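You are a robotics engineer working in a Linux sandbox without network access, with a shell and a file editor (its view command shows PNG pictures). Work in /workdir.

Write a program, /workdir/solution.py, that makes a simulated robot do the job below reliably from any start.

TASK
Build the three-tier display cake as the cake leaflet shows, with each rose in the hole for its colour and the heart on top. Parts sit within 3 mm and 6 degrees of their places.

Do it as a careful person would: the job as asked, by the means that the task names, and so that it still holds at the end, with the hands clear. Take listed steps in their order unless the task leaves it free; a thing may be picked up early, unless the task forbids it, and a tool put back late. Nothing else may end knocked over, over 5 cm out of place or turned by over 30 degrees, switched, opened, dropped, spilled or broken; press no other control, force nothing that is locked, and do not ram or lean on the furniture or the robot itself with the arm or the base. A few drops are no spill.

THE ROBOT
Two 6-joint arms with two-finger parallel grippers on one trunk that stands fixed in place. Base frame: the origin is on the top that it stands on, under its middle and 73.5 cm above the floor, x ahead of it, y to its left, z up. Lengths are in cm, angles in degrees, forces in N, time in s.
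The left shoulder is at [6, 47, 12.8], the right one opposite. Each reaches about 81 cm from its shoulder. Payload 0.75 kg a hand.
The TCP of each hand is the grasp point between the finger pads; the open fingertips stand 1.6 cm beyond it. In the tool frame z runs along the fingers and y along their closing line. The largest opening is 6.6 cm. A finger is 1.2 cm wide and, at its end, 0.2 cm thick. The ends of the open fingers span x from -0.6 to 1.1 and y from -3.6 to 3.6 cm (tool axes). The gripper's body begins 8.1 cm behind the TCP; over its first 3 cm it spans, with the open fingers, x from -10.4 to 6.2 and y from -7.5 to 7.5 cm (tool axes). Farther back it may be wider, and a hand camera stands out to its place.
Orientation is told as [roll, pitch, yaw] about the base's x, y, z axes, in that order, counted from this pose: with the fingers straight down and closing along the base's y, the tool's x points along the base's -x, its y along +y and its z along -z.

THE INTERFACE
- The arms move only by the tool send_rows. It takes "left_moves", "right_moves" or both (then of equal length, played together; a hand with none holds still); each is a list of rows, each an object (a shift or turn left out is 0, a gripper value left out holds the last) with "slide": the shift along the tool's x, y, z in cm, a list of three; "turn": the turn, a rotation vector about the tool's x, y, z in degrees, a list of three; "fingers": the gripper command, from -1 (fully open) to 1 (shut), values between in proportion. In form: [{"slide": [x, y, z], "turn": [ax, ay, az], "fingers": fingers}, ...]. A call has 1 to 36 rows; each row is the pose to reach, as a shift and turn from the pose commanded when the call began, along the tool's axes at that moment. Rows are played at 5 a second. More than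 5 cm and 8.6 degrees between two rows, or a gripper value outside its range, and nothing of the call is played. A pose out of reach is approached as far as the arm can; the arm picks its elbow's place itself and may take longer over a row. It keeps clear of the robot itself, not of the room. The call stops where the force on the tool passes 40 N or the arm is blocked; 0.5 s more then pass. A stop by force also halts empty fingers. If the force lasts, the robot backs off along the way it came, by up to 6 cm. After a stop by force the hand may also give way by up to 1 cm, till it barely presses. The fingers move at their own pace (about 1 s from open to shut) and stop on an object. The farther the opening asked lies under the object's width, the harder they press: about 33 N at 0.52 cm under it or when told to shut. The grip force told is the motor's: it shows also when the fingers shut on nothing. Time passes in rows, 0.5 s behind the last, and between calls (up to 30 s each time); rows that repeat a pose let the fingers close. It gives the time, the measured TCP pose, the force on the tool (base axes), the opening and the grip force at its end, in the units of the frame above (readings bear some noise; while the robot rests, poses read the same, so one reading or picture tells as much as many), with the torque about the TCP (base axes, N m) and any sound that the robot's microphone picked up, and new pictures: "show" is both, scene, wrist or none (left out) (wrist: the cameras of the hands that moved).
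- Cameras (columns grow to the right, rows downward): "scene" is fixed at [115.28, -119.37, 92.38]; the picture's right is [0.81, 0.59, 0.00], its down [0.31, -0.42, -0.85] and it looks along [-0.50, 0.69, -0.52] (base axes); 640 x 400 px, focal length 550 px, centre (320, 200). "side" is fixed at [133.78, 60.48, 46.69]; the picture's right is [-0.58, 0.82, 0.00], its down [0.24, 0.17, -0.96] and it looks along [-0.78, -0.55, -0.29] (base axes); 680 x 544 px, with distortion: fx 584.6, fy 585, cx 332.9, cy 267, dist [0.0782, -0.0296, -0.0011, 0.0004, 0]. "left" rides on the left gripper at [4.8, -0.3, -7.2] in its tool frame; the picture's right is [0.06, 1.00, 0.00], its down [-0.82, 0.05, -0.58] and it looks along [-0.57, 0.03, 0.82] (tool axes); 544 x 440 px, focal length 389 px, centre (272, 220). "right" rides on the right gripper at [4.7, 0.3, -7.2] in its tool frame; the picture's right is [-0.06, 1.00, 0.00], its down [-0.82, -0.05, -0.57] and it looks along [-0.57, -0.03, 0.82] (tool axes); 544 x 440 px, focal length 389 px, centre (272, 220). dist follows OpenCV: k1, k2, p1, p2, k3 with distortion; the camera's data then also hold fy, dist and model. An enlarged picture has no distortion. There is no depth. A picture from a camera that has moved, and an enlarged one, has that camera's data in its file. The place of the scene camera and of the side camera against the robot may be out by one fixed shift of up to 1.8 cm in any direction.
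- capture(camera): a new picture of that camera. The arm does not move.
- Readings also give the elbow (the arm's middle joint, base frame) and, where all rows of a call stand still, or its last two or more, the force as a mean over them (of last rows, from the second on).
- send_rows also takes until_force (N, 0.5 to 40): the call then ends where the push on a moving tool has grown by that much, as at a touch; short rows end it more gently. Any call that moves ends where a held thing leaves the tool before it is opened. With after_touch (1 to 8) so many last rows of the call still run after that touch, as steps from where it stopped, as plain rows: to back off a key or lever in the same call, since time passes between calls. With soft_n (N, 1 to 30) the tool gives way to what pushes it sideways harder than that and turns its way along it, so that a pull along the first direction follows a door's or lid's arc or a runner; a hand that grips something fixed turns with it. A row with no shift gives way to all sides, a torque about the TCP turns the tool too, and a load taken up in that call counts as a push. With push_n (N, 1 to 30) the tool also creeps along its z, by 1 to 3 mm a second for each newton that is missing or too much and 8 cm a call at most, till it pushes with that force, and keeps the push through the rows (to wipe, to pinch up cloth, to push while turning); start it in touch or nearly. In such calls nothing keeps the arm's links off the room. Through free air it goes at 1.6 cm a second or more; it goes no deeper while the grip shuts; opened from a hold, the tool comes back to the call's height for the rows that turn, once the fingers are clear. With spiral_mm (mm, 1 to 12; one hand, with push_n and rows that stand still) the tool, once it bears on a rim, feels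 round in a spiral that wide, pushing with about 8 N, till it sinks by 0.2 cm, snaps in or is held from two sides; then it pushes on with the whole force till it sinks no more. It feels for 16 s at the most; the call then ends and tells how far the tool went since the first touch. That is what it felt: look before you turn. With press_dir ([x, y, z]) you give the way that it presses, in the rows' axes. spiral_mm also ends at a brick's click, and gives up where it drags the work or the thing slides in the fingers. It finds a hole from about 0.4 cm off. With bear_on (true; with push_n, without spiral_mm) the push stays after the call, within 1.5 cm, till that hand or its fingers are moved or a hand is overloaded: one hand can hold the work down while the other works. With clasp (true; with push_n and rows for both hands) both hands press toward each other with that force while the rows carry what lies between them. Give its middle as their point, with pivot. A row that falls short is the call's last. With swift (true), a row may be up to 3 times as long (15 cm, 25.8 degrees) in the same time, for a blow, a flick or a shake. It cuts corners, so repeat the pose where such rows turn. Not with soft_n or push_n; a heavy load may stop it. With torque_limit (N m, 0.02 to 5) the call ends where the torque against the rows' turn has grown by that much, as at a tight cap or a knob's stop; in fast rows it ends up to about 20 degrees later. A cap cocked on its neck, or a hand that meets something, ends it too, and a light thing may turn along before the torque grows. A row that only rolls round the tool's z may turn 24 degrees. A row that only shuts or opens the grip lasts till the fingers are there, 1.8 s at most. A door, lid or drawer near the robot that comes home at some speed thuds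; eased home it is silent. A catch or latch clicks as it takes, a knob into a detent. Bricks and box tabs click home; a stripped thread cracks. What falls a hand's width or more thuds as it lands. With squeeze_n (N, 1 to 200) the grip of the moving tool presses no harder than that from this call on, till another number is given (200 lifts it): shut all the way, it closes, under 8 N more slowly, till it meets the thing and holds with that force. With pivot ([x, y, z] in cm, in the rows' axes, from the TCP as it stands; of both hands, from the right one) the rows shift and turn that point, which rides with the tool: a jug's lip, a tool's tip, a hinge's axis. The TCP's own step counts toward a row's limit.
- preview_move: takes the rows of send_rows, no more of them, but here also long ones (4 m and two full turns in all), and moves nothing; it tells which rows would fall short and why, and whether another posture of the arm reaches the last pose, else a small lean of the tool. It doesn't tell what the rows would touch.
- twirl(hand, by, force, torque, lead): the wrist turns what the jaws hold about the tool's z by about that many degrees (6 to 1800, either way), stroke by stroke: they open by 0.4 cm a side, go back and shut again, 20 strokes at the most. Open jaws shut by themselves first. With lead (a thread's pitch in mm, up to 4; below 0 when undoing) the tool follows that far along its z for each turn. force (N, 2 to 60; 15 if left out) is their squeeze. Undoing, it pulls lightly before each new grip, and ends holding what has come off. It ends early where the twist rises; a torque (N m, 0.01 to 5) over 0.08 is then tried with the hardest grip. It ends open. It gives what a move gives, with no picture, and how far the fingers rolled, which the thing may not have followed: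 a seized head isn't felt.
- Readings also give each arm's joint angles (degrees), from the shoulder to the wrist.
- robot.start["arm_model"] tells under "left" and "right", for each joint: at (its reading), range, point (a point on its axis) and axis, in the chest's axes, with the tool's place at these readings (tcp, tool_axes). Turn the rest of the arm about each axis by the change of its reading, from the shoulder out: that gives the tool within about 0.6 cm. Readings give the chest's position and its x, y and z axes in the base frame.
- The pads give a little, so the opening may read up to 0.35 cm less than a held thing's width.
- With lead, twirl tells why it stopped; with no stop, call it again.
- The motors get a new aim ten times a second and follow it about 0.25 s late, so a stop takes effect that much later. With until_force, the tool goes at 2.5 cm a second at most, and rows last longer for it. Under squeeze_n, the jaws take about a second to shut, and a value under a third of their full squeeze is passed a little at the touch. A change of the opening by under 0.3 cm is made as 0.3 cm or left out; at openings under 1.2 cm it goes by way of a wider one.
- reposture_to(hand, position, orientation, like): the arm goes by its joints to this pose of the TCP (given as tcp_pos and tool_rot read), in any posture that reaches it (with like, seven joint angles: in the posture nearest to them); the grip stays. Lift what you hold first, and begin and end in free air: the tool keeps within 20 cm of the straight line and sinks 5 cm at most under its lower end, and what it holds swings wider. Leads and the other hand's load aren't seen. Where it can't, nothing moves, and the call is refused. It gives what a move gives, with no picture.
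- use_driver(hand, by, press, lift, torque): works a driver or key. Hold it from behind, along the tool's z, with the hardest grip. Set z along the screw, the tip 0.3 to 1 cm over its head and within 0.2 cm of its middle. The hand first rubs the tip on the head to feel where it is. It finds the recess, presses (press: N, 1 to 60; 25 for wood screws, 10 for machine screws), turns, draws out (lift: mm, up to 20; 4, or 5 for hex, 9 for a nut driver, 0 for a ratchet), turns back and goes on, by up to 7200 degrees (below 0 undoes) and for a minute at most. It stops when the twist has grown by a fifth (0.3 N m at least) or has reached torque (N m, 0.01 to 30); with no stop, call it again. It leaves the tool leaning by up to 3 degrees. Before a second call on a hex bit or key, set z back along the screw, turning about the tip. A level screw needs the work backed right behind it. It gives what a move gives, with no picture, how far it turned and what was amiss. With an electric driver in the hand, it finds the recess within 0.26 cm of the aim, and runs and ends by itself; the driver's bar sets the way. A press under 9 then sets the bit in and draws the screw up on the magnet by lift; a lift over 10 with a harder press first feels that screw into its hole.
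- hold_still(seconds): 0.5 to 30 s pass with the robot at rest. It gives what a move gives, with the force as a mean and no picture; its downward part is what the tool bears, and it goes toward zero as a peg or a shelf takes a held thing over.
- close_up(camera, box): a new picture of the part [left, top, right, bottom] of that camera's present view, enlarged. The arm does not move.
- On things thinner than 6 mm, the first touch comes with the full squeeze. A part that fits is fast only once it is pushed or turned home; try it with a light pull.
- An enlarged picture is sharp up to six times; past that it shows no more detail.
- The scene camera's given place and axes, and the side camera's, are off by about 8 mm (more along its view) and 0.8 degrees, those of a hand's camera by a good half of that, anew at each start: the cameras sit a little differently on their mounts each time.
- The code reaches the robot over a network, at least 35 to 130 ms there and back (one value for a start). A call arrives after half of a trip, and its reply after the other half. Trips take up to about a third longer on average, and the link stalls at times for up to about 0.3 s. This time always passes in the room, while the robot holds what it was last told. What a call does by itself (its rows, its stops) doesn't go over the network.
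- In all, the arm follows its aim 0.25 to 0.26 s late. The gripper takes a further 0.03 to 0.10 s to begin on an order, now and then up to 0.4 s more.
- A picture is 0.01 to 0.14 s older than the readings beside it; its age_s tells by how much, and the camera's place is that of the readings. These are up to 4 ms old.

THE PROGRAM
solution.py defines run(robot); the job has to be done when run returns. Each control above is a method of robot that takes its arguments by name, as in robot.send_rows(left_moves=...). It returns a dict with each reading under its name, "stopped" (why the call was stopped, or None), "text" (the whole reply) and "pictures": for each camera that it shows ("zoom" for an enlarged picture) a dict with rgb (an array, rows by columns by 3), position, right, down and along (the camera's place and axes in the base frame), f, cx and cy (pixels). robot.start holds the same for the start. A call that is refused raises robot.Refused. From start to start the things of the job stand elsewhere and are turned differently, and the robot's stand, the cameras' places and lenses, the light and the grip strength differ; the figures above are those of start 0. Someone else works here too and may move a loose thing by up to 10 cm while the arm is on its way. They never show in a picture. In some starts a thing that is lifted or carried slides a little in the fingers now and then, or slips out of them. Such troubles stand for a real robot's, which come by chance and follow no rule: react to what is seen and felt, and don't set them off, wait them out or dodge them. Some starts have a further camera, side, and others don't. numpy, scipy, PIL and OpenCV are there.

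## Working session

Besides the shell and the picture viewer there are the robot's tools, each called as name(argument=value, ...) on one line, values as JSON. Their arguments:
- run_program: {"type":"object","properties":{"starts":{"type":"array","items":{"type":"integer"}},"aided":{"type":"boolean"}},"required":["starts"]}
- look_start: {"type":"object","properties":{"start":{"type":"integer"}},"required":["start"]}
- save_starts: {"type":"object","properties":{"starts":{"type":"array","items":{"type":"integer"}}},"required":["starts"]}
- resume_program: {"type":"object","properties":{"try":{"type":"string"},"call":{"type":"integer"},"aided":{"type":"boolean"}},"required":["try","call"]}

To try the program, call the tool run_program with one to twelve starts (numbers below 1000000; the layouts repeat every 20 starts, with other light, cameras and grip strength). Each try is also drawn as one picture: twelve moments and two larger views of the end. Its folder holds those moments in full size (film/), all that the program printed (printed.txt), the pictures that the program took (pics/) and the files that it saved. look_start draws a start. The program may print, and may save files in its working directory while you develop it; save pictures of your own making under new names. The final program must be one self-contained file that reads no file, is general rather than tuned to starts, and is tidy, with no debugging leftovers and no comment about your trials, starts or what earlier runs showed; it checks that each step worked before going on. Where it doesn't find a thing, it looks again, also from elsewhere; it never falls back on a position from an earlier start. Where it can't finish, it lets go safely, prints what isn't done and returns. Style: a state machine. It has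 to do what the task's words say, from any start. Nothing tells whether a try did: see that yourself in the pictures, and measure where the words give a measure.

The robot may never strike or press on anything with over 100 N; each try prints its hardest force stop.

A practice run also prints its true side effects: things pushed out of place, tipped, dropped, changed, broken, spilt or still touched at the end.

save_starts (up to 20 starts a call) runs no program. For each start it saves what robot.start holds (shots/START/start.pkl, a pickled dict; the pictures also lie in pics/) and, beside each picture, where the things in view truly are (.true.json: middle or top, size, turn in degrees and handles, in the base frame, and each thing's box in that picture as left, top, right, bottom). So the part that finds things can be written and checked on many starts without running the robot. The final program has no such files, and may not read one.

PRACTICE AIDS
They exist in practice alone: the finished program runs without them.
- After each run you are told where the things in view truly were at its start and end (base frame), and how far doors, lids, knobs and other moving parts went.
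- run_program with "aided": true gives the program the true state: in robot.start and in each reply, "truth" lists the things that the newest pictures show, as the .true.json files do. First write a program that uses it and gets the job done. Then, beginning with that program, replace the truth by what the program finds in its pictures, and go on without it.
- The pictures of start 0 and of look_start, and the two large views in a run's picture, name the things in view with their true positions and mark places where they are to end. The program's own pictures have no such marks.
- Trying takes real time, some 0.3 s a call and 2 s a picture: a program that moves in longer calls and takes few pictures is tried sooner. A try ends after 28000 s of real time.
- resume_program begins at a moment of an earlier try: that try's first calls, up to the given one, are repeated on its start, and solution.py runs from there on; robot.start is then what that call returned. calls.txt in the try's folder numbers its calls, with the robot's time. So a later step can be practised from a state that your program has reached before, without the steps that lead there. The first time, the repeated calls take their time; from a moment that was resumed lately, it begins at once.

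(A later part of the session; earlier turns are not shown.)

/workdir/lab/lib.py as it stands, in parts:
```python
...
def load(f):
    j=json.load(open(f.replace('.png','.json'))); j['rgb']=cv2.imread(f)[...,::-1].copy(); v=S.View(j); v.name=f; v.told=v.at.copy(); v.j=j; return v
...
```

run_program(starts=[9,1,3,5], aided=true)

```text
start 9: the program ran to its end; ended at 871 s after 636 calls; force stops 0; side effects: none; picture: runs/016_start9/film.png
truly, at the start (base frame, cm): bottom tier middle [42.5, 2.5, 4.1], turned 90.0 degrees; pillar middle [32.2, -22.9, 4.5], turned -6.0 degrees; pillar middle [40.4, -19.7, 4.0], turned -101.0 degrees; pillar middle [32.7, -16.2, 4.5], turned -172.0 degrees; pillar middle [42.0, -35.3, 4.5], turned -88.0 degrees; pillar middle [31.9, -10.8, 4.5], turned -136.0 degrees; red rose middle [63.0, -11.1, 3.0], turned 20.0 degrees; red rose middle [59.8, -35.3, 3.0], turned 8.0 degrees; middle tier middle [40.7, 23.4, 4.9], turned 47.0 degrees; red rose middle [57.1, 19.6, 3.0], turned -136.0 degrees; pink rose middle [33.9, -35.1, 3.0], turned -137.0 degrees; pink rose middle [47.6, -35.4, 3.0], turned -130.0 degrees; pillar middle [51.1, -22.4, 4.5], turned -4.0 degrees; pink rose middle [61.3, 7.3, 3.0], turned 16.0 degrees; yellow rose middle [56.9, 10.3, 3.0], turned -95.0 degrees; yellow rose middle [62.2, -25.3, 3.0], turned 140.0 degrees
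truly, at the end (base frame, cm): bottom tier middle [42.5, 2.5, 4.1], turned 90.0 degrees; pillar middle [39.7, 2.5, 17.6], turned 90.0 degrees; pillar middle [44.0, 5.1, 17.6], turned -54.0 degrees; pillar middle [44.8, -1.5, 8.5], turned 126.0 degrees; pillar middle [4.3, -23.1, 1.0], turned 169.0 degrees; pillar middle [44.8, 6.5, 8.5], turned 139.0 degrees; red rose middle [46.3, -4.1, 7.2], turned 92.0 degrees; red rose middle [46.3, 9.1, 7.2], turned 26.0 degrees; middle tier middle [42.6, 2.5, 14.7], turned 90.0 degrees; red rose middle [34.9, 2.5, 7.2], turned 162.0 degrees; pink rose middle [50.1, 2.5, 7.2], turned -179.0 degrees; pink rose middle [38.7, -4.1, 7.2], turned -101.0 degrees; pillar middle [37.9, 2.5, 8.5], turned 38.0 degrees; pink rose middle [38.7, 9.1, 7.2], turned -8.0 degrees; yellow rose middle [56.9, 10.3, 3.0], turned -95.0 degrees; yellow rose middle [62.2, -25.3, 3.0], turned 140.0 degrees
seated 12 visits {'survey': 4, 'approach': 14, 'recover': 0} calls 636 cpu 129 MB 426

start 1: the program ran to its end; ended at 919 s after 704 calls; force stops 0; side effects: none; picture: runs/016_start1/film.png
truly, at the start (base frame, cm): bottom tier middle [42.5, -2.5, 4.1], turned 90.0 degrees; pillar middle [52.9, -17.3, 4.5], turned 60.0 degrees; pillar middle [62.7, -16.3, 4.5], turned 25.0 degrees; pillar middle [28.5, -26.5, 1.4], turned 91.0 degrees; pillar middle [30.3, -31.1, 3.3], turned -85.0 degrees; pillar middle [41.2, -20.2, 4.5], turned 64.0 degrees; red rose middle [62.3, -50.4, 1.1], turned -16.0 degrees; red rose middle [55.9, -10.5, 3.0], turned -107.0 degrees; middle tier middle [38.5, 17.5, 4.9], turned 90.0 degrees; red rose middle [49.3, 11.6, 3.0], turned -99.0 degrees; pink rose middle [63.8, -21.3,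 3.0], turned 47.0 degrees; pink rose middle [63.6, -7.0, 3.0], turned 115.0 degrees; pillar middle [60.5, -36.3, 4.5], turned 42.0 degrees; pink rose middle [57.4, 28.8, 3.0], turned -10.0 degrees; yellow rose middle [56.6, 5.1, 3.0], turned 12.0 degrees; yellow rose middle [64.5, -11.5, 1.8], turned -172.0 degrees
truly, at the end (base frame, cm): bottom tier middle [42.5, -2.5, 4.1], turned 90.0 degrees; pillar middle [44.8, -6.4, 8.5], turned 80.0 degrees; pillar middle [44.8, 1.5, 8.5], turned 60.0 degrees; pillar middle [43.9, 0.1, 17.6], turned -67.0 degrees; pillar middle [44.0, -4.9, 17.6], turned -91.0 degrees; pillar middle [37.9, -2.5, 8.5], turned 8.0 degrees; red rose middle [46.3, -9.0, 7.2], turned -36.0 degrees; red rose middle [34.9, -2.5, 7.2], turned -134.0 degrees; middle tier middle [42.5, -2.4, 14.7], turned 90.0 degrees; red rose middle [46.3, 4.1, 7.2], turned -88.0 degrees; pink rose middle [50.1, -2.4, 7.2], turned -164.0 degrees; pink rose middle [38.7, -9.1, 7.2], turned 144.0 degrees; pillar middle [39.6, -2.4, 17.6], turned 126.0 degrees; pink rose middle [38.8, 4.1, 7.2], turned -73.0 degrees; yellow rose middle [40.3, 1.3, 16.3], turned 7.0 degrees; yellow rose middle [40.3, -6.2, 16.3], turned -152.0 degrees
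seated 16 visits {'survey': 3, 'approach': 17, 'recover': 0} calls 704 cpu 145 MB 422

start 3: the program ran to its end; ended at 913 s after 656 calls; force stops 0; side effects: none; picture: runs/016_start3/film.png
truly, at the start (base frame, cm): bottom tier middle [57.4, 0.5, 4.1], turned 90.0 degrees; pillar middle [66.8, -17.3, 4.5], turned -137.0 degrees; pillar middle [62.5, -13.8, 4.5], turned -35.0 degrees; pillar middle [39.3, 5.6, 4.5], turned -115.0 degrees; pillar middle [36.6, -31.1, 4.5], turned 62.0 degrees; pillar middle [38.9, -1.8, 4.5], turned -21.0 degrees; red rose middle [47.3, -36.1, 1.8], turned 152.0 degrees; red rose middle [54.9, -15.7, 3.0], turned 86.0 degrees; middle tier middle [43.5, 22.5, 4.9], turned 90.0 degrees; red rose middle [43.7, 8.9, 3.0], turned 134.0 degrees; pink rose middle [64.7, -29.1, 3.0], turned -64.0 degrees; pink rose middle [57.0, -40.2, 1.0], turned 82.0 degrees; pillar middle [31.8, -35.4, 1.0], turned -89.0 degrees; pink rose middle [62.6, 41.5, 1.8], turned -13.0 degrees; yellow rose middle [69.5, -24.9, 1.8], turned 73.0 degrees; yellow rose middle [39.6, -36.1, 1.8], turned 95.0 degrees
truly, at the end (base frame, cm): bottom tier middle [57.4, 0.5, 4.1], turned 90.0 degrees; pillar middle [52.8, 0.5, 8.5], turned -109.0 degrees; pillar middle [59.7, -3.5, 8.5], turned -33.0 degrees; pillar middle [59.7, 4.5, 8.5], turned -55.0 degrees; pillar middle [54.5, 0.4, 17.6], turned 14.0 degrees; pillar middle [58.9, 2.9, 17.6], turned -44.0 degrees; red rose middle [61.2, -6.1, 7.2], turned 145.0 degrees; red rose middle [49.8, 0.4, 7.2], turned 111.0 degrees; middle tier middle [57.4, 0.5, 14.7], turned 90.0 degrees; red rose middle [61.2, 7.0, 7.2], turned -142.0 degrees; pink rose middle [53.6, -6.0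, 7.2], turned -28.0 degrees; pink rose middle [53.6, 7.1, 7.2], turned -16.0 degrees; pillar middle [58.9, -2.1, 17.6], turned 138.0 degrees; pink rose middle [65.0, 0.5, 7.2], turned 30.0 degrees; yellow rose middle [50.5, -29.7, 2.2], turned 111.0 degrees; yellow rose middle [61.8, 0.5, 16.3], turned 82.0 degrees
seated 16 visits {'survey': 1, 'approach': 16, 'recover': 0} calls 656 cpu 121 MB 346

start 5: the program ran to its end; ended at 1131 s after 874 calls; force stops 0; side effects: none; picture: runs/016_start5/film.png
truly, at the start (base frame, cm): bottom tier middle [42.5, -2.5, 4.1], turned 90.0 degrees; pillar middle [62.8, -35.9, 4.5], turned 164.0 degrees; pillar middle [41.3, -39.7, 4.5], turned -15.0 degrees; pillar middle [63.7, -16.6, 4.5], turned -125.0 degrees; pillar middle [38.2, -17.5, 4.5], turned -33.0 degrees; pillar middle [61.4, -12.2, 4.5], turned 149.0 degrees; red rose middle [45.5, -19.7, 3.0], turned 84.0 degrees; red rose middle [51.4, -28.6, 2.3], turned -114.0 degrees; middle tier middle [38.4, 29.4, 4.9], turned 91.0 degrees; red rose middle [62.9, 31.3, 3.0], turned 60.0 degrees; pink rose middle [33.3, -18.5, 3.0], turned 121.0 degrees; pink rose middle [64.2, -23.4, 1.7], turned -149.0 degrees; pillar middle [51.4, -16.4, 4.5], turned 139.0 degrees; pink rose middle [56.1, 10.8, 3.0], turned 158.0 degrees; yellow rose middle [37.1, -41.2, 1.8], turned 101.0 degrees; yellow rose middle [30.4, -27.8, 1.8], turned 43.0 degrees
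truly, at the end (base frame, cm): bottom tier middle [42.5, -2.5, 4.1], turned 90.0 degrees; pillar middle [39.6, -2.5, 17.6], turned -175.0 degrees; pillar middle [44.0, -5.0, 17.6], turned 117.0 degrees; pillar middle [44.8, 1.5, 8.5], turned -92.0 degrees; pillar middle [44.0, 0.0, 17.6], turned -3.0 degrees; pillar middle [37.9, -2.5, 8.5], turned -180.0 degrees; red rose middle [34.9, -2.5, 7.2], turned 37.0 degrees; red rose middle [46.3, -9.1, 7.2], turned 69.0 degrees; middle tier middle [42.5, -2.5, 14.7], turned -150.0 degrees; red rose middle [46.3, 4.0, 7.2], turned 33.0 degrees; pink rose middle [50.1, -2.5, 7.2], turned 174.0 degrees; pink rose middle [38.7, -9.1, 7.2], turned -126.0 degrees; pillar middle [44.8, -6.5, 8.5], turned 155.0 degrees; pink rose middle [37.2, 9.1, 2.9], turned -110.0 degrees; yellow rose middle [43.2, -41.6, 1.0], turned 36.0 degrees; yellow rose middle [47.0, -2.4, 16.3], turned -170.0 degrees
seated 16 visits {'survey': 1, 'approach': 19, 'recover': 0} calls 874 cpu 153 MB 374
```

```bash
cd /workdir; cat > lab/tr.sh <<'E'
#!/bin/bash
# condensed trace
grep -v "^   look" /workdir/runs/$1*/trace.txt | grep -v "\] \(take\|lift\|align\|insert\|release\|withdraw\|choose\|carry\|prepare\)" | grep -v "takes a .* to the cake" | sed 's/ cpu[0-9]*//; s/ tool z.*->/ ->/; s/  */ /g' | awk '/sits in its place/{printf " OK"; next}{printf "\n%s",$0}END{print ""}' | cut -c1-${2:-170}
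E
chmod +x lab/tr.sh; for s in 9 3 5; do echo "== $s"; lab/tr.sh 016_start$s; done
```

```text
== 9

[17 t23] survey
Not found: nothing
[44 t77] approach pillar [ 34.08 -18.1 4.55] axis [0.01 0. 1. ] -> [46.19 -3.38 5.25] safety 2.00 w 1.8
 MISSED 76 [-0.15 -0.02 -0.84 -0.45 0.87 -0.25] q [ 31.63 48.38 45.82 46.84 85.76 -91.39] err [ 0.04 0.31 1.04 0.11 -0.48 -0.05] extra [-0.02 -0.42 -0.4 -0. 0.03 0.04] OK
[79 t122] approach pillar [ 33.32 -12.61 4.43] axis [ 0. -0.01 1. ] -> [46.18 4.57 5.25] safety 2.00 w 1.8 OK
[114 t171] approach pillar [ 52.48 -24.33 4.56] axis [-0.01 0.01 1. ] -> [39.26 0.6 5.23] safety 2.00 w 1.8 OK
[144 t210] approach red [ 61.24 -37.19 3.02] axis [-0.09 -0.04 1. ] -> [47.75 7.2 5.36] safety 1.90 w 2.6 OK
[176 t255] approach pink [ 35.3 -37. 3.01] axis [ 0. -0. 1.] -> [51.49 0.58 5.37] safety 1.21 w 2.6 OK
[213 t307] approach red [ 64.38 -12.96 2.98] axis [0.02 0.04 1. ] -> [47.67 -5.98 5.36] safety 1.90 w 2.6 OK
[251 t354] approach red [58.6 17.86 2.87] axis [0.02 0.03 1. ] -> [36.3 0.63 5.34] safety 1.90 w 2.6 OK
[281 t396] approach pink [ 48.95 -37.29 2.97] axis [-0.04 0.04 1. ] -> [40.14 -6. 5.34] safety 1.90 w 2.6 OK
[315 t443] approach pink [62.73 5.36 2.9 ] axis [0.03 0.03 1. ] -> [40.13 7.21 5.33] safety 1.90 w 2.6 OK
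[356 t498] approach middle [42.18 21.45 4.95] axis [-0. 0. 1.] -> [43.89 0.63 11.01] safety 2.00 w 1.7 OK
[387 t537] approach pillar [ 41.77 -21.56 4.07] axis [0.81 0.04 0.58] -> [45.36 3.08 14.3 ] safety 1.67 w 1.8 OK
[424 t587] approach pillar [ 43.29 -37.1 4.35] axis [-0.02 0.01 1. ] -> [45.4 -1.8 14.3] safety 2.00 w 1.8
The pillar doesn't go in.
The pillar doesn't go in.
The pillar doesn't go in.
 MISSED 501 [-0.16 0.1 1.28 1.29 -0.81 0.24] q [ 37.02 41.82 41.74 45.14 82.54 -75.56] err [ 0.04 -0.95 -0.31 0.57 -0.03 -0.23] extra [ 0.02 -0.04 -0.23 -0.05 0.02 -0.17]
 MISSED 502 [-0.32 0.46 0.66 1.18 0.02 0.09] q [ 37.36 41.49 43.86 45.57 80.71 -75.49] err [ 0.34 -0.33 -0.14 0.91 -0.4 0.07] extra [ 0.02 -0.04 -0.29 0.41 -0.19 -0.17]
The pillar doesn't go in.
[529 t709] approach pillar [ 37.37 -32.9 4.65] axis [ 0. -0. 1.] -> [45.36 -1.93 14.24] safety 2.00 w 1.8
The pillar is not where it was.
[532 t711] survey
Not found: pillar
[538 t720] approach pillar [ 33.59 -24.84 4.5 ] axis [-0.02 0. 1. ] -> [40.83 0.49 14.28] safety 2.00 w 1.8 OK
[574 t769] survey
Not found: pillar
[605 t819] survey
Not found: pillar
[635 t866] finish
Not in place: 1 x top tier, 1 x pillar, 3 x yellow rose, 1 x heart
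== 3

[17 t23] survey
Not found: nothing
[40 t72] approach pillar [38.23 4.5 4.52] axis [-0. 0.01 1. ] -> [58.64 3.39 5.23] safety 1.88 w 1.8 OK
[91 t138] approach pillar [ 61.44 -14.85 4.54] axis [-0. -0.01 1. ] -> [58.64 -4.52 5.23] safety 2.00 w 1.8 OK
[125 t184] approach pillar [ 65.73 -18.43 4.47] axis [-0. 0. 1.] -> [51.73 -0.56 5.22] safety 2.00 w 1.8
 MISSED 149 [ 0.24 0.32 0.73 0.84 -0.73 -0.04] q [ 51.14 37.26 70.75 -38.88 26.68 49.18] err [ 0.04 0.03 -0.95 -0.36 -0.1 0.4 ] extra [ 0. -0.03 -0.37 -0.07 0.05 0.04]
 MISSED 150 [ 0.21 0.32 0.75 0.51 -0.92 0.49] q [ 51.14 37.19 70.96 -39. 26.4 48.3 ] err [ 0. -0.07 -0.8 -0.12 -0.28 -0.44] extra [ 0. -0.03 -0.76 -0.07 0.05 -0.18]
 MISSED 151 [ 0.1 0.2 0.78 0.91 -0.44 0.06] q [ 51.11 37.2 70.54 -37.62 27.46 48.66] err [-0.03 -0.39 -0.42 0.24 -0.23 -0.04] extra [ 0. -0.22 -0.75 0.06 -0.06 -0.2 ]
The pillar doesn't go in. OK
[176 t243] approach pink [61.61 40.43 1.8 ] axis [-0. 0.01 1. ] -> [63.93 -0.6 5.36] safety 0.76 w 2.6
 MISSED 209 [-0.01 -0.16 -0.86 0.37 0.48 -0.07] q [-39.01 49.88 47.45 -0.24 28.07 0.44] err [-0.11 0.89 -0.38 0.09 0.09 -0.11] extra [-0.13 -0.23 0.02 0.19 0. -0.1 ] OK
[212 t294] approach pink [ 56.14 -41.32 0.89] axis [-0.74 0.45 0.51] -> [52.56 6.04 5.35] safety 1.24 w 2.6 OK
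[261 t363] approach red [42.71 7.89 3.03] axis [0.01 0. 1. ] -> [60.17 6.03 5.35] safety 1.27 w 2.6 OK
[294 t416] approach red [ 46.18 -37.17 1.76] axis [ 0.02 -0.03 1. ] -> [60.13 -7.13 5.34] safety 1.90 w 2.6 OK
[327 t462] approach red [ 54.01 -16.39 3.21] axis [-0.02 -0.05 1. ] -> [48.72 -0.58 5.34] safety 1.83 w 2.6 OK
[358 t501] approach pink [ 63.63 -30.23 2.99] axis [0.01 0.02 1. ] -> [52.52 -7.16 5.33] safety 1.90 w 2.6 OK
[395 t547] approach middle [42.48 21.47 4.78] axis [0.01 0.02 1. ] -> [56.32 -0.61 11.01] safety 2.00 w 1.7 OK
[429 t596] approach pillar [37.85 -2.83 4.53] axis [-0. -0.01 1. ] -> [57.79 1.81 14.27] safety 1.67 w 1.8
 MISSED 454 [-0.11 -0.04 1.18 0.33 -0.68 0.36] q [ 38.9 50.96 27.42 22.26 50.33 -26.28] err [-0.03 -0.21 -1.55 -0.12 1.1 0.05] extra [-0.03 0.39 -0.35 -0.02 0.24 0.19]
 MISSED 455 [-0. 0.08 -0.88 -0.3 0.28 0.3 ] q [ 38.9 51.23 30.49 23.48 48.08 -28.22] err [ 0. 0.27 0.95 0.53 -0.61 -0.82] extra [-0.03 0.38 0.14 0.25 -0.07 -0.23]
 MISSED 461 [ 0.02 0.01 -0.91 -0.13 0.61 -0.08] q [ 38.9 51.2 32.64 24.15 46.54 -29.23] err [-0.04 0.14 1.26 0.54 -0.8 -0.4 ] extra [-0.03 0.35 0.46 0.04 -0.24 -0.08] OK
[471 t651] approach pillar [ 30.67 -36.62 1.09] axis [-1. -0.05 -0.03] -> [57.83 -3.07 14.26] safety 1.22 w 1.8 OK
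[502 t699] approach pillar [ 35.58 -32.04 4.57] axis [-0.01 0. 1. ] -> [53.49 -0.51 14.29] safety 2.00 w 1.8 OK
[534 t740] approach yellow [36.8 37.92 2.89] axis [0.02 0.01 1. ] -> [54.23 3.34 14.46] safety 1.90 w 2.6 OK
[582 t812] approach yellow [ 68.44 -26.06 1.81] axis [0.03 0.06 1. ] -> [54.18 -4.38 14.46] safety 1.90 w 2.6 OK
[624 t869] approach yellow [ 38.56 -37.03 1.88] axis [0.04 0.04 1. ] -> [60.78 -0.48 14.54] safety 0.55 w 2.6
 MISSED 648 [ 0.16 0.14 0.99 0.97 -0.68 0.01] q [ 34.46 46.95 44.39 44.11 34.15 -28.32] err [-0.04 0.07 -1.31 0.34 0.14 0.09] extra [-0.02 0.1 -0.5 0.28 0.24 0.11] OK
== 5

[17 t22] survey
Not found: nothing
[44 t77] approach pillar [ 63.88 -15.07 4.54] axis [ 0. -0.02 1. ] -> [44.99 2.94 5.26] safety 2.00 w 1.8 OK
[75 t117] approach pillar [ 51.59 -14.92 4.51] axis [-0. -0. 1.] -> [45. -5.04 5.25] safety 2.00 w 1.8 OK
[109 t156] approach pillar [ 61.61 -10.73 4.51] axis [ 0. -0.01 1. ] -> [38.08 -1.07 5.24] safety 2.00 w 1.8 OK
[149 t201] approach pink [ 33.26 -16.88 2.86] axis [ 0.12 -0.06 0.99] -> [50.35 -1.07 5.37] safety 1.48 w 2.6 OK
[182 t253] approach red [63.25 33.4 2.88] axis [0.01 0.02 1. ] -> [46.48 5.54 5.36] safety 1.90 w 2.6 OK
[220 t305] approach red [ 51.51 -27.22 2.31] axis [ 0.87 -0.49 0.07] -> [46.46 -7.61 5.36] safety 0.81 w 2.6 OK
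[259 t357] approach red [ 45.65 -18.24 2.99] axis [0.01 0. 1. ] -> [35.16 -1.02 5.34] safety 1.90 w 2.6 OK
[290 t399] approach pink [56.24 12.32 2.93] axis [-0.01 -0.02 1. ] -> [38.97 5.56 5.33] safety 1.90 w 2.6
The pink rose doesn't go in.
 MISSED 338 [ 0.27 -0.23 0.81 -0.87 -0.51 0.38] q [-41.32 17.89 105.67 -72.25 28.24 92.2 ] err [-0.01 -0.47 -0.53 -0.31 -0.14 -0.18] extra [-0.07 -0.13 -0.4 0.07 -0.12 -0
[347 t468] approach pink [ 64.42 -21.85 1.69] axis [-0.45 -0.1 0.89] -> [38.91 -7.59 5.34] safety 1.84 w 2.6
 MISSED 358 [-0.12 -0.11 -1.05 -0.59 0.96 -0.05] q [ 19.5 56.37 30.75 7.66 82.37 -142.51] err [ 0.01 0.89 0.1 -0.25 0.11 0.07] extra [ 0.07 -0.38 0.38 -0.08 -0.19 0.02] O
[380 t511] approach middle [38.62 30.88 4.83] axis [0. 0. 1.] -> [42.76 -1. 11.01] safety 2.00 w 1.7 OK
[416 t565] approach pillar [ 38.41 -16.06 4.45] axis [-0.01 0.02 1. ] -> [44.21 1.44 14.34] safety 2.00 w 1.8 OK
[454 t620] approach pillar [ 41.53 -38.19 4.24] axis [0.04 0.01 1. ] -> [44.23 -3.6 14.33] safety 2.00 w 1.8
 MISSED 482 [ 0.15 0.25 0.8 0.97 -0.84 0.33] q [ 53.7 14.68 89.1 -34.68 35.12 48.43] err [-0.04 -0.27 -0.53 -0.18 -0.58 -0.01] extra [ 0.04 0.01 -0.13 -0.29 -0.14 -0.13]
The pillar doesn't go in.
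The pillar does not sit in its place.
[510 t687] approach pillar [44.45 -3.33 17.59] axis [ 0. -0. 1.] -> [44.14 -3.53 14.33] safety 1.65 w 1.8 OK
[542 t721] approach pillar [ 62.99 -34.42 4.54] axis [ 0.03 -0.01 1. ] -> [39.84 -0.95 14.31] safety 2.00 w 1.8
The pillar doesn't go in.
The pillar doesn't go in.
The pillar does not sit in its place.
[611 t800] approach pillar [39.92 -0.7 17.63] axis [ 0. -0. 1.] -> [39.83 -1.04 14.37] safety 2.00 w 1.8
The pillar doesn't go in.
The pillar doesn't go in.
The pillar doesn't go in.
The pillar doesn't go in.
[703 t908] approach pillar [56.97 7.27 2.19] axis [-0.01 1. 0. ] -> [39.83 -1.11 14.3 ] safety 1.35 w 1.8
 MISSED 718 [-0.07 0.08 -0.85 0.49 0.84 0.15] q [ -28.45 55.16 39.22 -34.71 69.09 -113.63] err [ 0.01 0.83 -0.17 0.1 0.2 -0.3 ] extra [-0.12 -0.33 -0.39 0.04 0.13 -0.07] 
[742 t956] approach yellow [53.26 25.75 2.15] axis [-0.99 -0.07 0.08] -> [40.54 2.7 14.42] safety 0.72 w 2.6 OK
[789 t1016] approach yellow [ 30.46 -26.3 1.72] axis [ 0.08 -0.04 1. ] -> [47.1 -1.03 14.45] safety 1.28 w 2.6 OK
[827 t1075] approach yellow [ 37.16 -39.51 1.86] axis [ 0.16 -0.29 0.94] -> [40.6 -4.9 14.45] safety 1.90 w 2.6
The yellow rose doesn't go in. OK
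```

```bash
cd /workdir && python3 - <<'E'
import pickle
L=pickle.load(open('runs/016_start9/log.pkl','rb'))
for d in L:
    if 440<=d['n']<=470 and d['pictures']:
        print(d['n'],list(d['pictures']),len(d.get('truth',[])),[t for t in d.get('truth',[]) if 'pillar' in str(t.get('name')) and t['middle'][2]>17.7][:2])
        last=d
print(last['truth'][0]); print(last['pictures'])
E
grep -n "def from_truth" -A14 lab/*.py | cut -c1-240; cat lab/train.py | cut -c1-240; sed -n '/^\[424/,/^\[529/p' runs/016_start9/trace.txt | grep look | cut -c1-170
```

```text
lab/data.py:11:def from_truth(K,t):
lab/data.py-12-    k=KIND[t['name']]; R=S.spin(2,t['yaw']-90) if k in('bottom','middle') else np.eye(3)
lab/data.py-13-    if t['tilt']>170: R=S.spin(0,180)
lab/data.py-14-    b=body(K,k,S.pose(np.array(t['centre'])-R[:,2]*MID[k],R)); b.t=t; b.centre=np.array(t['centre']); return b
"""usage: train.py out steps lr init|- set[:weight] ..."""
import os; os.environ['OPENBLAS_NUM_THREADS']='1'
import sys,glob,pickle,time,numpy as np,cv2
from numpy.lib.stride_tricks import as_strided
cv2.setNumThreads(1)
NL=24; C=[20,32,48,48,48]; f4=np.float32
def layout():
    L={'in':(3,12,C[0])}
    for i in range(1,5): L[f'down{i}']=(3,C[i-1],C[i]); L[f'mix{i}']=(3,C[i],C[i])
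    for i in range(3,-1,-1): L[f'up{i}']=(1,C[i+1],C[i]); L[f'join{i}']=(3,C[i],C[i])
    L['out']=(1,C[0],NL); return L
LAY=layout()
def init(rng):
    W={}
    for n,(k,a,b) in LAY.items():
        w=rng.normal(0,np.sqrt(2/(k*k*a))*(.4 if n[:3] in('mix','joi','out') else .7 if n[:2]=='up' else 1),(k*k*a+1,b)).astype(f4); w[-1]=0; W[n]=w
    return W
def cols(x,s):
    n,h,w,c=x.shape; p=np.zeros((n,h+2,w+2,c),f4); p[:,1:-1,1:-1]=x; st=p.strides
    return as_strided(p,(n,h//s,w//s,3,3*c),(st[0],st[1]*s,st[2]*s,st[1],st[3])).reshape(-1,9*c)
class Net:
    def __init__(s,W): s.W=W
    def conv(s,n,x,st=1):
        w=s.W[n]; X=cols(x,st) if LAY[n][0]==3 else x.reshape(-1,x.shape[-1]); s.c[n]=(X,x.shape)
        y=X@w[:-1]; y+=w[-1]; return y.reshape(x.shape[0],x.shape[1]//st,x.shape[2]//st,-1)
    def back(s,n,d,st=1,need=True):
        X,sh=s.c[n]; w=s.W[n]; D=d.reshape(-1,d.shape[-1]); g=s.G[n]; g[:-1]+=X.T@D; g[-1]+=np.ones(len(D),f4)@D
        if not need: return
        if LAY[n][0]==1: return (D@w[:-1].T).reshape(sh)
        c=sh[-1]
        if st==1: return (cols(d,1)@w[:-1].reshape(3,3,c,-1)[::-1,::-1].transpose(0,1,3,2).reshape(-1,c)).reshape(sh)
        dc=(D@w[:-1].T).reshape(*d.shape[:3],3,3,c); p=np.zeros((sh[0],sh[1]+2,sh[2]+2,c),f4)
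        for i in range(3):
            for j in range(3): p[:,i:i+sh[1]:2,j:j+sh[2]:2]+=dc[:,:,:,i,j]
        return p[:,1:-1,1:-1]
    def fwd(s,im):
        s.c={}; n,h,w,_=im.shape; x=im.reshape(n,h//2,2,w//2,2,3).transpose(0,1,3,2,4,5).reshape(n,h//2,w//2,12); a=s.a={}
        x=a['e0']=np.maximum(s.conv('in',x),0)
        for i in range(1,5):
            x=a[f'd{i}']=np.maximum(s.conv(f'down{i}',x,2),0); x=a[f'e{i}']=np.maximum(x+s.conv(f'mix{i}',x),0)
        for i in range(3,-1,-1):
            u=s.conv(f'up{i}',x); u=np.stack([cv2.resize(v,None,fx=2,fy=2) for v in u])
            x=a[f'u{i}']=np.maximum(u+a[f'e{i}'],0); x=a[f'j{i}']=np.maximum(x+s.conv(f'join{i}',x),0)
        return s.conv('out',x)
    def bwd(s,d):
        a=s.a; d=s.back('out',d); skip={}; k=np.array([.25,.75,.75,.25],f4)
        for i in range(4):
            d=d*(a[f'j{i}']>0); d+=s.back(f'join{i}',d); d*=a[f'u{i}']>0; skip[i]=d
            p=np.pad(d,((0,0),(1,1),(1,1),(0,0)),'edge'); p=.25*(p[:,0:-2:2]+p[:,3::2])+.75*(p[:,1:-1:2]+p[:,2::2]); p=.25*(p[:,:,0:-2:2]+p[:,:,3::2])+.75*(p[:,:,1:-1:2]+p[:,:,2::2])
            d=s.back(f'up{i}',p)
        for i in range(4,0,-1):
            d=d*(a[f'e{i}']>0); d+=s.back(f'mix{i}',d); d*=a[f'd{i}']>0; d=s.back(f'down{i}',d,2)+skip[i-1]
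        s.back('in',d*(a['e0']>0),need=False)
def prep(rgb): return (rgb.astype(f4)-128)/64
# OTHER MAT RACK BORE ICING TRIM PLATE FOOT KNOB SOCKET RRING PRING YRING PILLAR SPIGOT CAP RED PINK YELLOW STEM HEART PIN FINGER LEAFLET
PICK=np.array([7,1.5,2,1,2,1,1.5,1.2,2,1.5,1,1,1,5,2.5,2,2.5,2.5,2.5,3,2,1.5,1,1.5])
CW=np.array([1,1,1,2,1,1,1.3,2,2,2.5,2.5,2.5,2.5,2,2.5,2.5,2,2,2,3,2,2.5,1,1],f4)
class Data:
    def __init__(s,sets):
        s.items=[]; s.by=[[] for _ in range(NL)]; s.w=[[] for _ in range(NL)]
        for t in sets:
            name,_,wt=t.partition(':')
            for f in sorted(glob.glob(f'/workdir/data/{name}.idx')):
                mm=np.memmap(f[:-4]+'.bin',np.uint8,'r')
                for off,h,w,spots in pickle.load(open(f,'rb')):
                    for c,(p,count) in spots.items(): s.by[c].append(len(s.items)); s.w[c].append(float(wt or 1)*min(count,3000)**.5)
                    s.items.append((mm[off:off+h*w*4].reshape(h,w,4),spots))
        s.w=[np.cumsum(w) for w in s.w]; p=PICK*[len(b)>0 for b in s.by]; s.p=p/p.sum(); print(len(s.items),'pictures',flush=True)
    def crop(s,rng,N=160):
        c=rng.choice(NL,p=s.p); im,spots=s.items[s.by[c][np.searchsorted(s.w[c],rng.random()*s.w[c][-1])]]
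        p=spots[c][0]; x,y=p[rng.integers(len(p))]+rng.normal(0,22,2); z=np.exp(rng.normal(.03,.22))
        M=cv2.getRotationMatrix2D((float(x),float(y)),rng.uniform(0,360) if rng.random()<.5 else rng.normal(0,12),z); M[:,2]+=(N-1)/2-np.array([x,y])
        if rng.random()<.5: M[0]*=-1; M[0,2]+=N-1
        im=np.asarray(im); a=cv2.warpAffine(im,M,(N,N),flags=cv2.INTER_LINEAR,borderMode=cv2.BORDER_REPLICATE)[...,:3].astype(f4)/255
        l=cv2.warpAffine(im,M,(N,N),flags=cv2.INTER_NEAREST,borderMode=cv2.BORDER_CONSTANT,borderValue=(0,0,0,255))[...,3]
        g=a.mean(2,keepdims=True); a=g+(a-g)*f4(np.exp(rng.normal(0,.13)))
        a=a*(np.exp(rng.normal(0,.17)+rng.normal(0,.03,3)+rng.normal(0,.045)*np.array([1,0,-1]))).astype(f4)
        if rng.random()<.3: a=a*np.exp(cv2.resize(rng.normal(0,.2,(4,4)).astype(f4),(N,N),interpolation=cv2.INTER_CUBIC))[...,None]
        a=cv2.pow(np.clip(a,0,1),float(np.exp(rng.normal(0,.12)))); u=rng.random()
        if u<.3: a=cv2.GaussianBlur(a,(0,0),rng.uniform(.4,1.4))
        elif u<.55: a=a+(a-cv2.GaussianBlur(a,(0,0),1.))*f4(rng.uniform(.3,1.3))
        if rng.random()<.5: o=rng.integers(len(NOISE)-a.size); a=a+NOISE[o:o+a.size].reshape(a.shape)*f4(rng.uniform(0,.025))
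        return prep(np.clip(a,0,1)*255),l
NOISE=np.random.default_rng(0).normal(0,1,1000000).astype(f4)
def ortho(G):
    t=G.shape[0]>G.shape[1]; X=(G.T if t else G)/(np.linalg.norm(G)+1e-12)
    for _ in range(5): A=X@X.T; X=3.4445*X+(-4.775*A+2.0315*A@A)@X
    return X.T if t else X
if __name__=='__main__':
    out,steps,lr,ini=sys.argv[1],int(sys.argv[2]),float(sys.argv[3]),sys.argv[4]; rng=np.random.default_rng(int(time.time()))
    D=Data(sys.argv[5:]); W=init(rng) if ini=='-' else pickle.load(open(f'/workdir/net/{ini}.pkl','rb')); net=Net(W); B=12; N=160; H=N//2
    m={k:0*w for k,w in W.items()}; v={k:0*w for k,w in W.items()}; t0=time.time(); acc=[]; base=np.arange(2*H*H)*NL
    for it in range(1,steps+1):
        net.G={k:np.zeros_like(w) for k,w in W.items()}; loss=0
        for _ in range(B//2):
            cr=[D.crop(rng) for _ in range(2)]; z=net.fwd(np.stack([c[0] for c in cr])); l=np.stack([c[1] for c in cr]).reshape(2,H,2,H,2).transpose(2,4,0,1,3).reshape(4,-1)
            ok=(l<NL).all(0); l=np.minimum(l,NL-1); z=z.reshape(-1,NL); np.clip(z,-40,40,out=z); np.exp(z,out=z); tot=z@np.ones(NL,f4)
            mixed=cv2.dilate((l!=l[0]).any(0).reshape(-1,H).astype(np.uint8),np.ones((5,5))).ravel()
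            cw=cv2.blur(cv2.dilate(CW[l].max(0).reshape(-1,H),np.ones((7,7))),(3,3)).ravel(); w=ok*cw*(1+f4(.5)*mixed)/f4(B*H*H)
            flat=z.ravel(); loss-=sum((w*np.log(flat[base+k]/tot+1e-9)).sum() for k in l)/4
            z*=(w/tot)[:,None]
            for k in l: flat[base+k]-=w/4
            net.bwd(z.reshape(2,H,H,NL))
        rate=lr*min(1,it/40)*min(1,max(.01,(1-it/steps)/.7)); norm=np.sqrt(sum((g*g).sum() for g in net.G.values())); acc.append((loss,norm)); clip=min(1,2*np.median([a[1] for a in acc[-50:]])/norm)
        for k,w in W.items():
            g=net.G[k]*f4(clip); m[k]=.92*m[k]+.08*g; v[k]=.99*v[k]+.01*g*g; step=m[k]/(np.sqrt(v[k]/(1-.99**it))+1e-9)*(.5 if k in('in','out') else .3)
            if k!='out': step[:-1]=ortho(.92*m[k][:-1]+.08*g[:-1])+.03*w[:-1]
            w-=f4(rate)*step.astype(f4)
        if it%250==0 or it in(20,steps):
            print(it,'loss %.4f'%np.mean([a[0] for a in acc[-250:]]),'t',round(time.time()-t0),flush=True); pickle.dump(W,open(f'/workdir/net/{out}.tmp','wb')); os.replace(f'/workdir/net/{out}.tmp',f'/workdir/net/{out}.pkl')
   look [426, 427] r fit 0.34 hand 0.03/0.0 | part a 0.32 d[-0.28  0.26  0.04] 5
   look [429, 430] r fit 0.28 hand 0.04/0.2 | part a 0.26 d[ 0.01 -0.07  0.05] 1
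   look [434, 435] r fit 0.35 hand 0.06/0.2 | part a 0.05 d[-0.01 -0.01  0.  ] 0 | in hand [ 0.08 -0.   -0.08  0.    0.23 -0.  ] w 1.42
   look [438, 439] r fit 0.42 hand 0.02/0.2 | part a 0.05 d[ 0.03  0.02 -0.01] 0 | to target [-0.23  0.16  3.74] tilt 0.4
   look [448, 449] r fit 0.37 hand 0.01/0.1 | part a 0.00 d[ 0.02 -0.01  0.01] 0 | to target [-0.04 -0.08  2.2 ] tilt 0.9
   look [453, 454] r fit 0.31 hand 0.09/0.2 | part a 0.00 d[-0.06  0.   -0.06] 0 | to target [-0.06  0.31  1.57] tilt 0.9
   look [457, 458] r fit 0.40 hand 0.03/0.3 | part a 0.02 d[0.03 0.01 0.04] 0 | to target [0.14 0.04 3.3 ] tilt 0.4
   look [463, 464] r fit 0.37 hand 0.04/0.1 | part a 0.00 d[ 0.03 -0.01 -0.01] 0 | to target [0.04 0.03 2.26] tilt 0.5
   look [468, 469] r fit 0.30 hand 0.05/0.2 | part a 0.00 d[-0.04 -0.02  0.  ] 0 | to target [-0.08  0.2   1.56] tilt 0.6
   look [472, 473] r fit 0.40 hand 0.06/0.1 | part a 0.00 d[ 0.05 -0.01 -0.01] 0 | to target [ 0.08 -0.02  2.93] tilt 0.4
   look [481, 482] r fit 0.36 hand 0.03/0.1 | part a 0.00 d[-0.01  0.02  0.01] 0 | to target [0.05 0.02 2.17] tilt 0.9
   look [486, 487] r fit 0.32 hand 0.06/0.3 | part a 0.00 d[-0.03 -0.   -0.02] 0 | to target [-0.05  0.24  1.49] tilt 0.5
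   look [490, 491] r fit 0.39 hand 0.03/0.2 | part a 0.01 d[0.02 0.   0.03] 0 | to target [ 0.17 -0.04  3.2 ] tilt 0.4
   look [494, 495] r fit 0.33 hand 0.04/0.2 | part a 0.00 d[-0.02  0.02  0.05] 0 | to target [-0.06 -0.03  2.27] tilt 0.0
   look [499, 500] r fit 0.27 hand 0.05/0.2 | part a 0.00 d[ 0.02 -0.02 -0.07] 0 | to target [-0.06 -0.05  1.41] tilt 0.3
   look [504, 505] r fit 0.31 hand 0.13/0.5 | part a 0.04 d[-0.04  0.05 -0.08] 0 | to target [-0.16  0.39  0.4 ] tilt 1.1
   look [509, 510] r fit 0.34 hand 0.04/0.1 | part a 0.04 d[ 0.22 -0.11  0.27] 1 | to target [0.31 0.06 4.11] tilt 0.8
   look [516, 517] r fit 0.38 hand 0.04/0.1 | part a 0.08 d[-0.03 -0.   -0.  ] 0 | to target [0.01 0.05 2.21] tilt 0.7
   look [519, 520] r fit 0.31 hand 0.06/0.3 | part a 0.05 d[ 0.   -0.05  0.01] 0 | to target [0.12 0.01 1.03] tilt 1.2
   look [523, 524] r fit 0.32 hand 0.04/0.2 | part a 0.05 d[-0.01  0.04 -0.01] 0 | to target [0.07 0.18 0.18] tilt 1.7
   look [527, 528] r fit 0.30 hand 0.04/0.3 | part a 0.00 d[-0. -0.  0.] 0 | to place [-0. -0.  0.] tilt 0.0Traceback (most recent call last):
  File "<stdin>", line 5, in <module>
KeyError: 'middle'
```

```bash
cd /workdir && python3 - <<'E'
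import pickle
L=pickle.load(open('runs/016_start9/log.pkl','rb'))
for d in L:
    if d['n'] in (434,448,449,468):
        print(d['n'],list(d['pictures']),len(d.get('truth',[])),[t for t in d.get('truth',[]) if 'pillar' in str(t.get('name'))][-3:])
        last=d
print(last['truth'][0]); print(last['pictures'])
E
python3 lab/see.py 016_start9 426 429 434 448 453 504 516 523 527 cols=3 k=.8
```

```text
434 ['right'] 16 [{'name': 'pillar', 'centre': [42.1, -35.3, 8.5], 'size': [2.0, 2.0, 6.5], 'yaw': -88.0, 'tilt': 1, 'foot_top_z': [5.2, 11.8]}, {'name': 'pillar', 'centre': [44.8, 6.5, 8.5], 'size': [2.0, 2.0, 6.5], 'yaw': 138.0, 'tilt': 0, 'foot_top_z': [5.2, 11.7]}, {'name': 'pillar', 'centre': [37.9, 2.5, 8.5], 'size': [2.0, 2.0, 6.5], 'yaw': 39.0, 'tilt': 0, 'foot_top_z': [5.2, 11.7]}]
448 ['right'] 16 [{'name': 'pillar', 'centre': [44.0, -0.1, 19.9], 'size': [2.0, 2.0, 6.5], 'yaw': -119.0, 'tilt': 5, 'foot_top_z': [16.5, 23.3]}, {'name': 'pillar', 'centre': [44.8, 6.5, 8.5], 'size': [2.0, 2.0, 6.5], 'yaw': 138.0, 'tilt': 0, 'foot_top_z': [5.2, 11.7]}, {'name': 'pillar', 'centre': [37.9, 2.5, 8.5], 'size': [2.0, 2.0, 6.5], 'yaw': 39.0, 'tilt': 0, 'foot_top_z': [5.2, 11.7]}]
449 ['zoom'] 16 [{'name': 'pillar', 'centre': [44.0, -0.1, 19.9], 'size': [2.0, 2.0, 6.5], 'yaw': -119.0, 'tilt': 5, 'foot_top_z': [16.5, 23.3]}, {'name': 'pillar', 'centre': [44.8, 6.5, 8.5], 'size': [2.0, 2.0, 6.5], 'yaw': 138.0, 'tilt': 0, 'foot_top_z': [5.2, 11.7]}, {'name': 'pillar', 'centre': [37.9, 2.5, 8.5], 'size': [2.0, 2.0, 6.5], 'yaw': 39.0, 'tilt': 0, 'foot_top_z': [5.2, 11.7]}]
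468 ['right'] 16 [{'name': 'pillar', 'centre': [44.0, 0.0, 19.3], 'size': [2.0, 2.0, 6.5], 'yaw': -119.0, 'tilt': 17, 'foot_top_z': [15.8, 22.8]}, {'name': 'pillar', 'centre': [44.8, 6.4, 8.5], 'size': [2.0, 2.0, 6.5], 'yaw': 138.0, 'tilt': 0, 'foot_top_z': [5.2, 11.7]}, {'name': 'pillar', 'centre': [37.9, 2.5, 8.5], 'size': [2.0, 2.0, 6.5], 'yaw': 38.0, 'tilt': 0, 'foot_top_z': [5.2, 11.7]}]
{'name': 'bottom tier', 'centre': [42.5, 2.5, 4.1], 'size': [21.2, 21.2, 5.8], 'yaw': 90.0, 'tilt': 0, 'foot_top_z': [1.2, 7.0]}
{'right': {'position': array([47.  , -8.72, 22.4 ]), 'right': array([-0.9479, -0.3166,  0.0371]), 'down': array([-0.008 ,  0.1399,  0.9902]), 'along': array([-0.3186,  0.9382, -0.1352]), 'f': 388.6, 'cx': 272.0, 'cy': 220.0, 'age_s': 0.025}}
```

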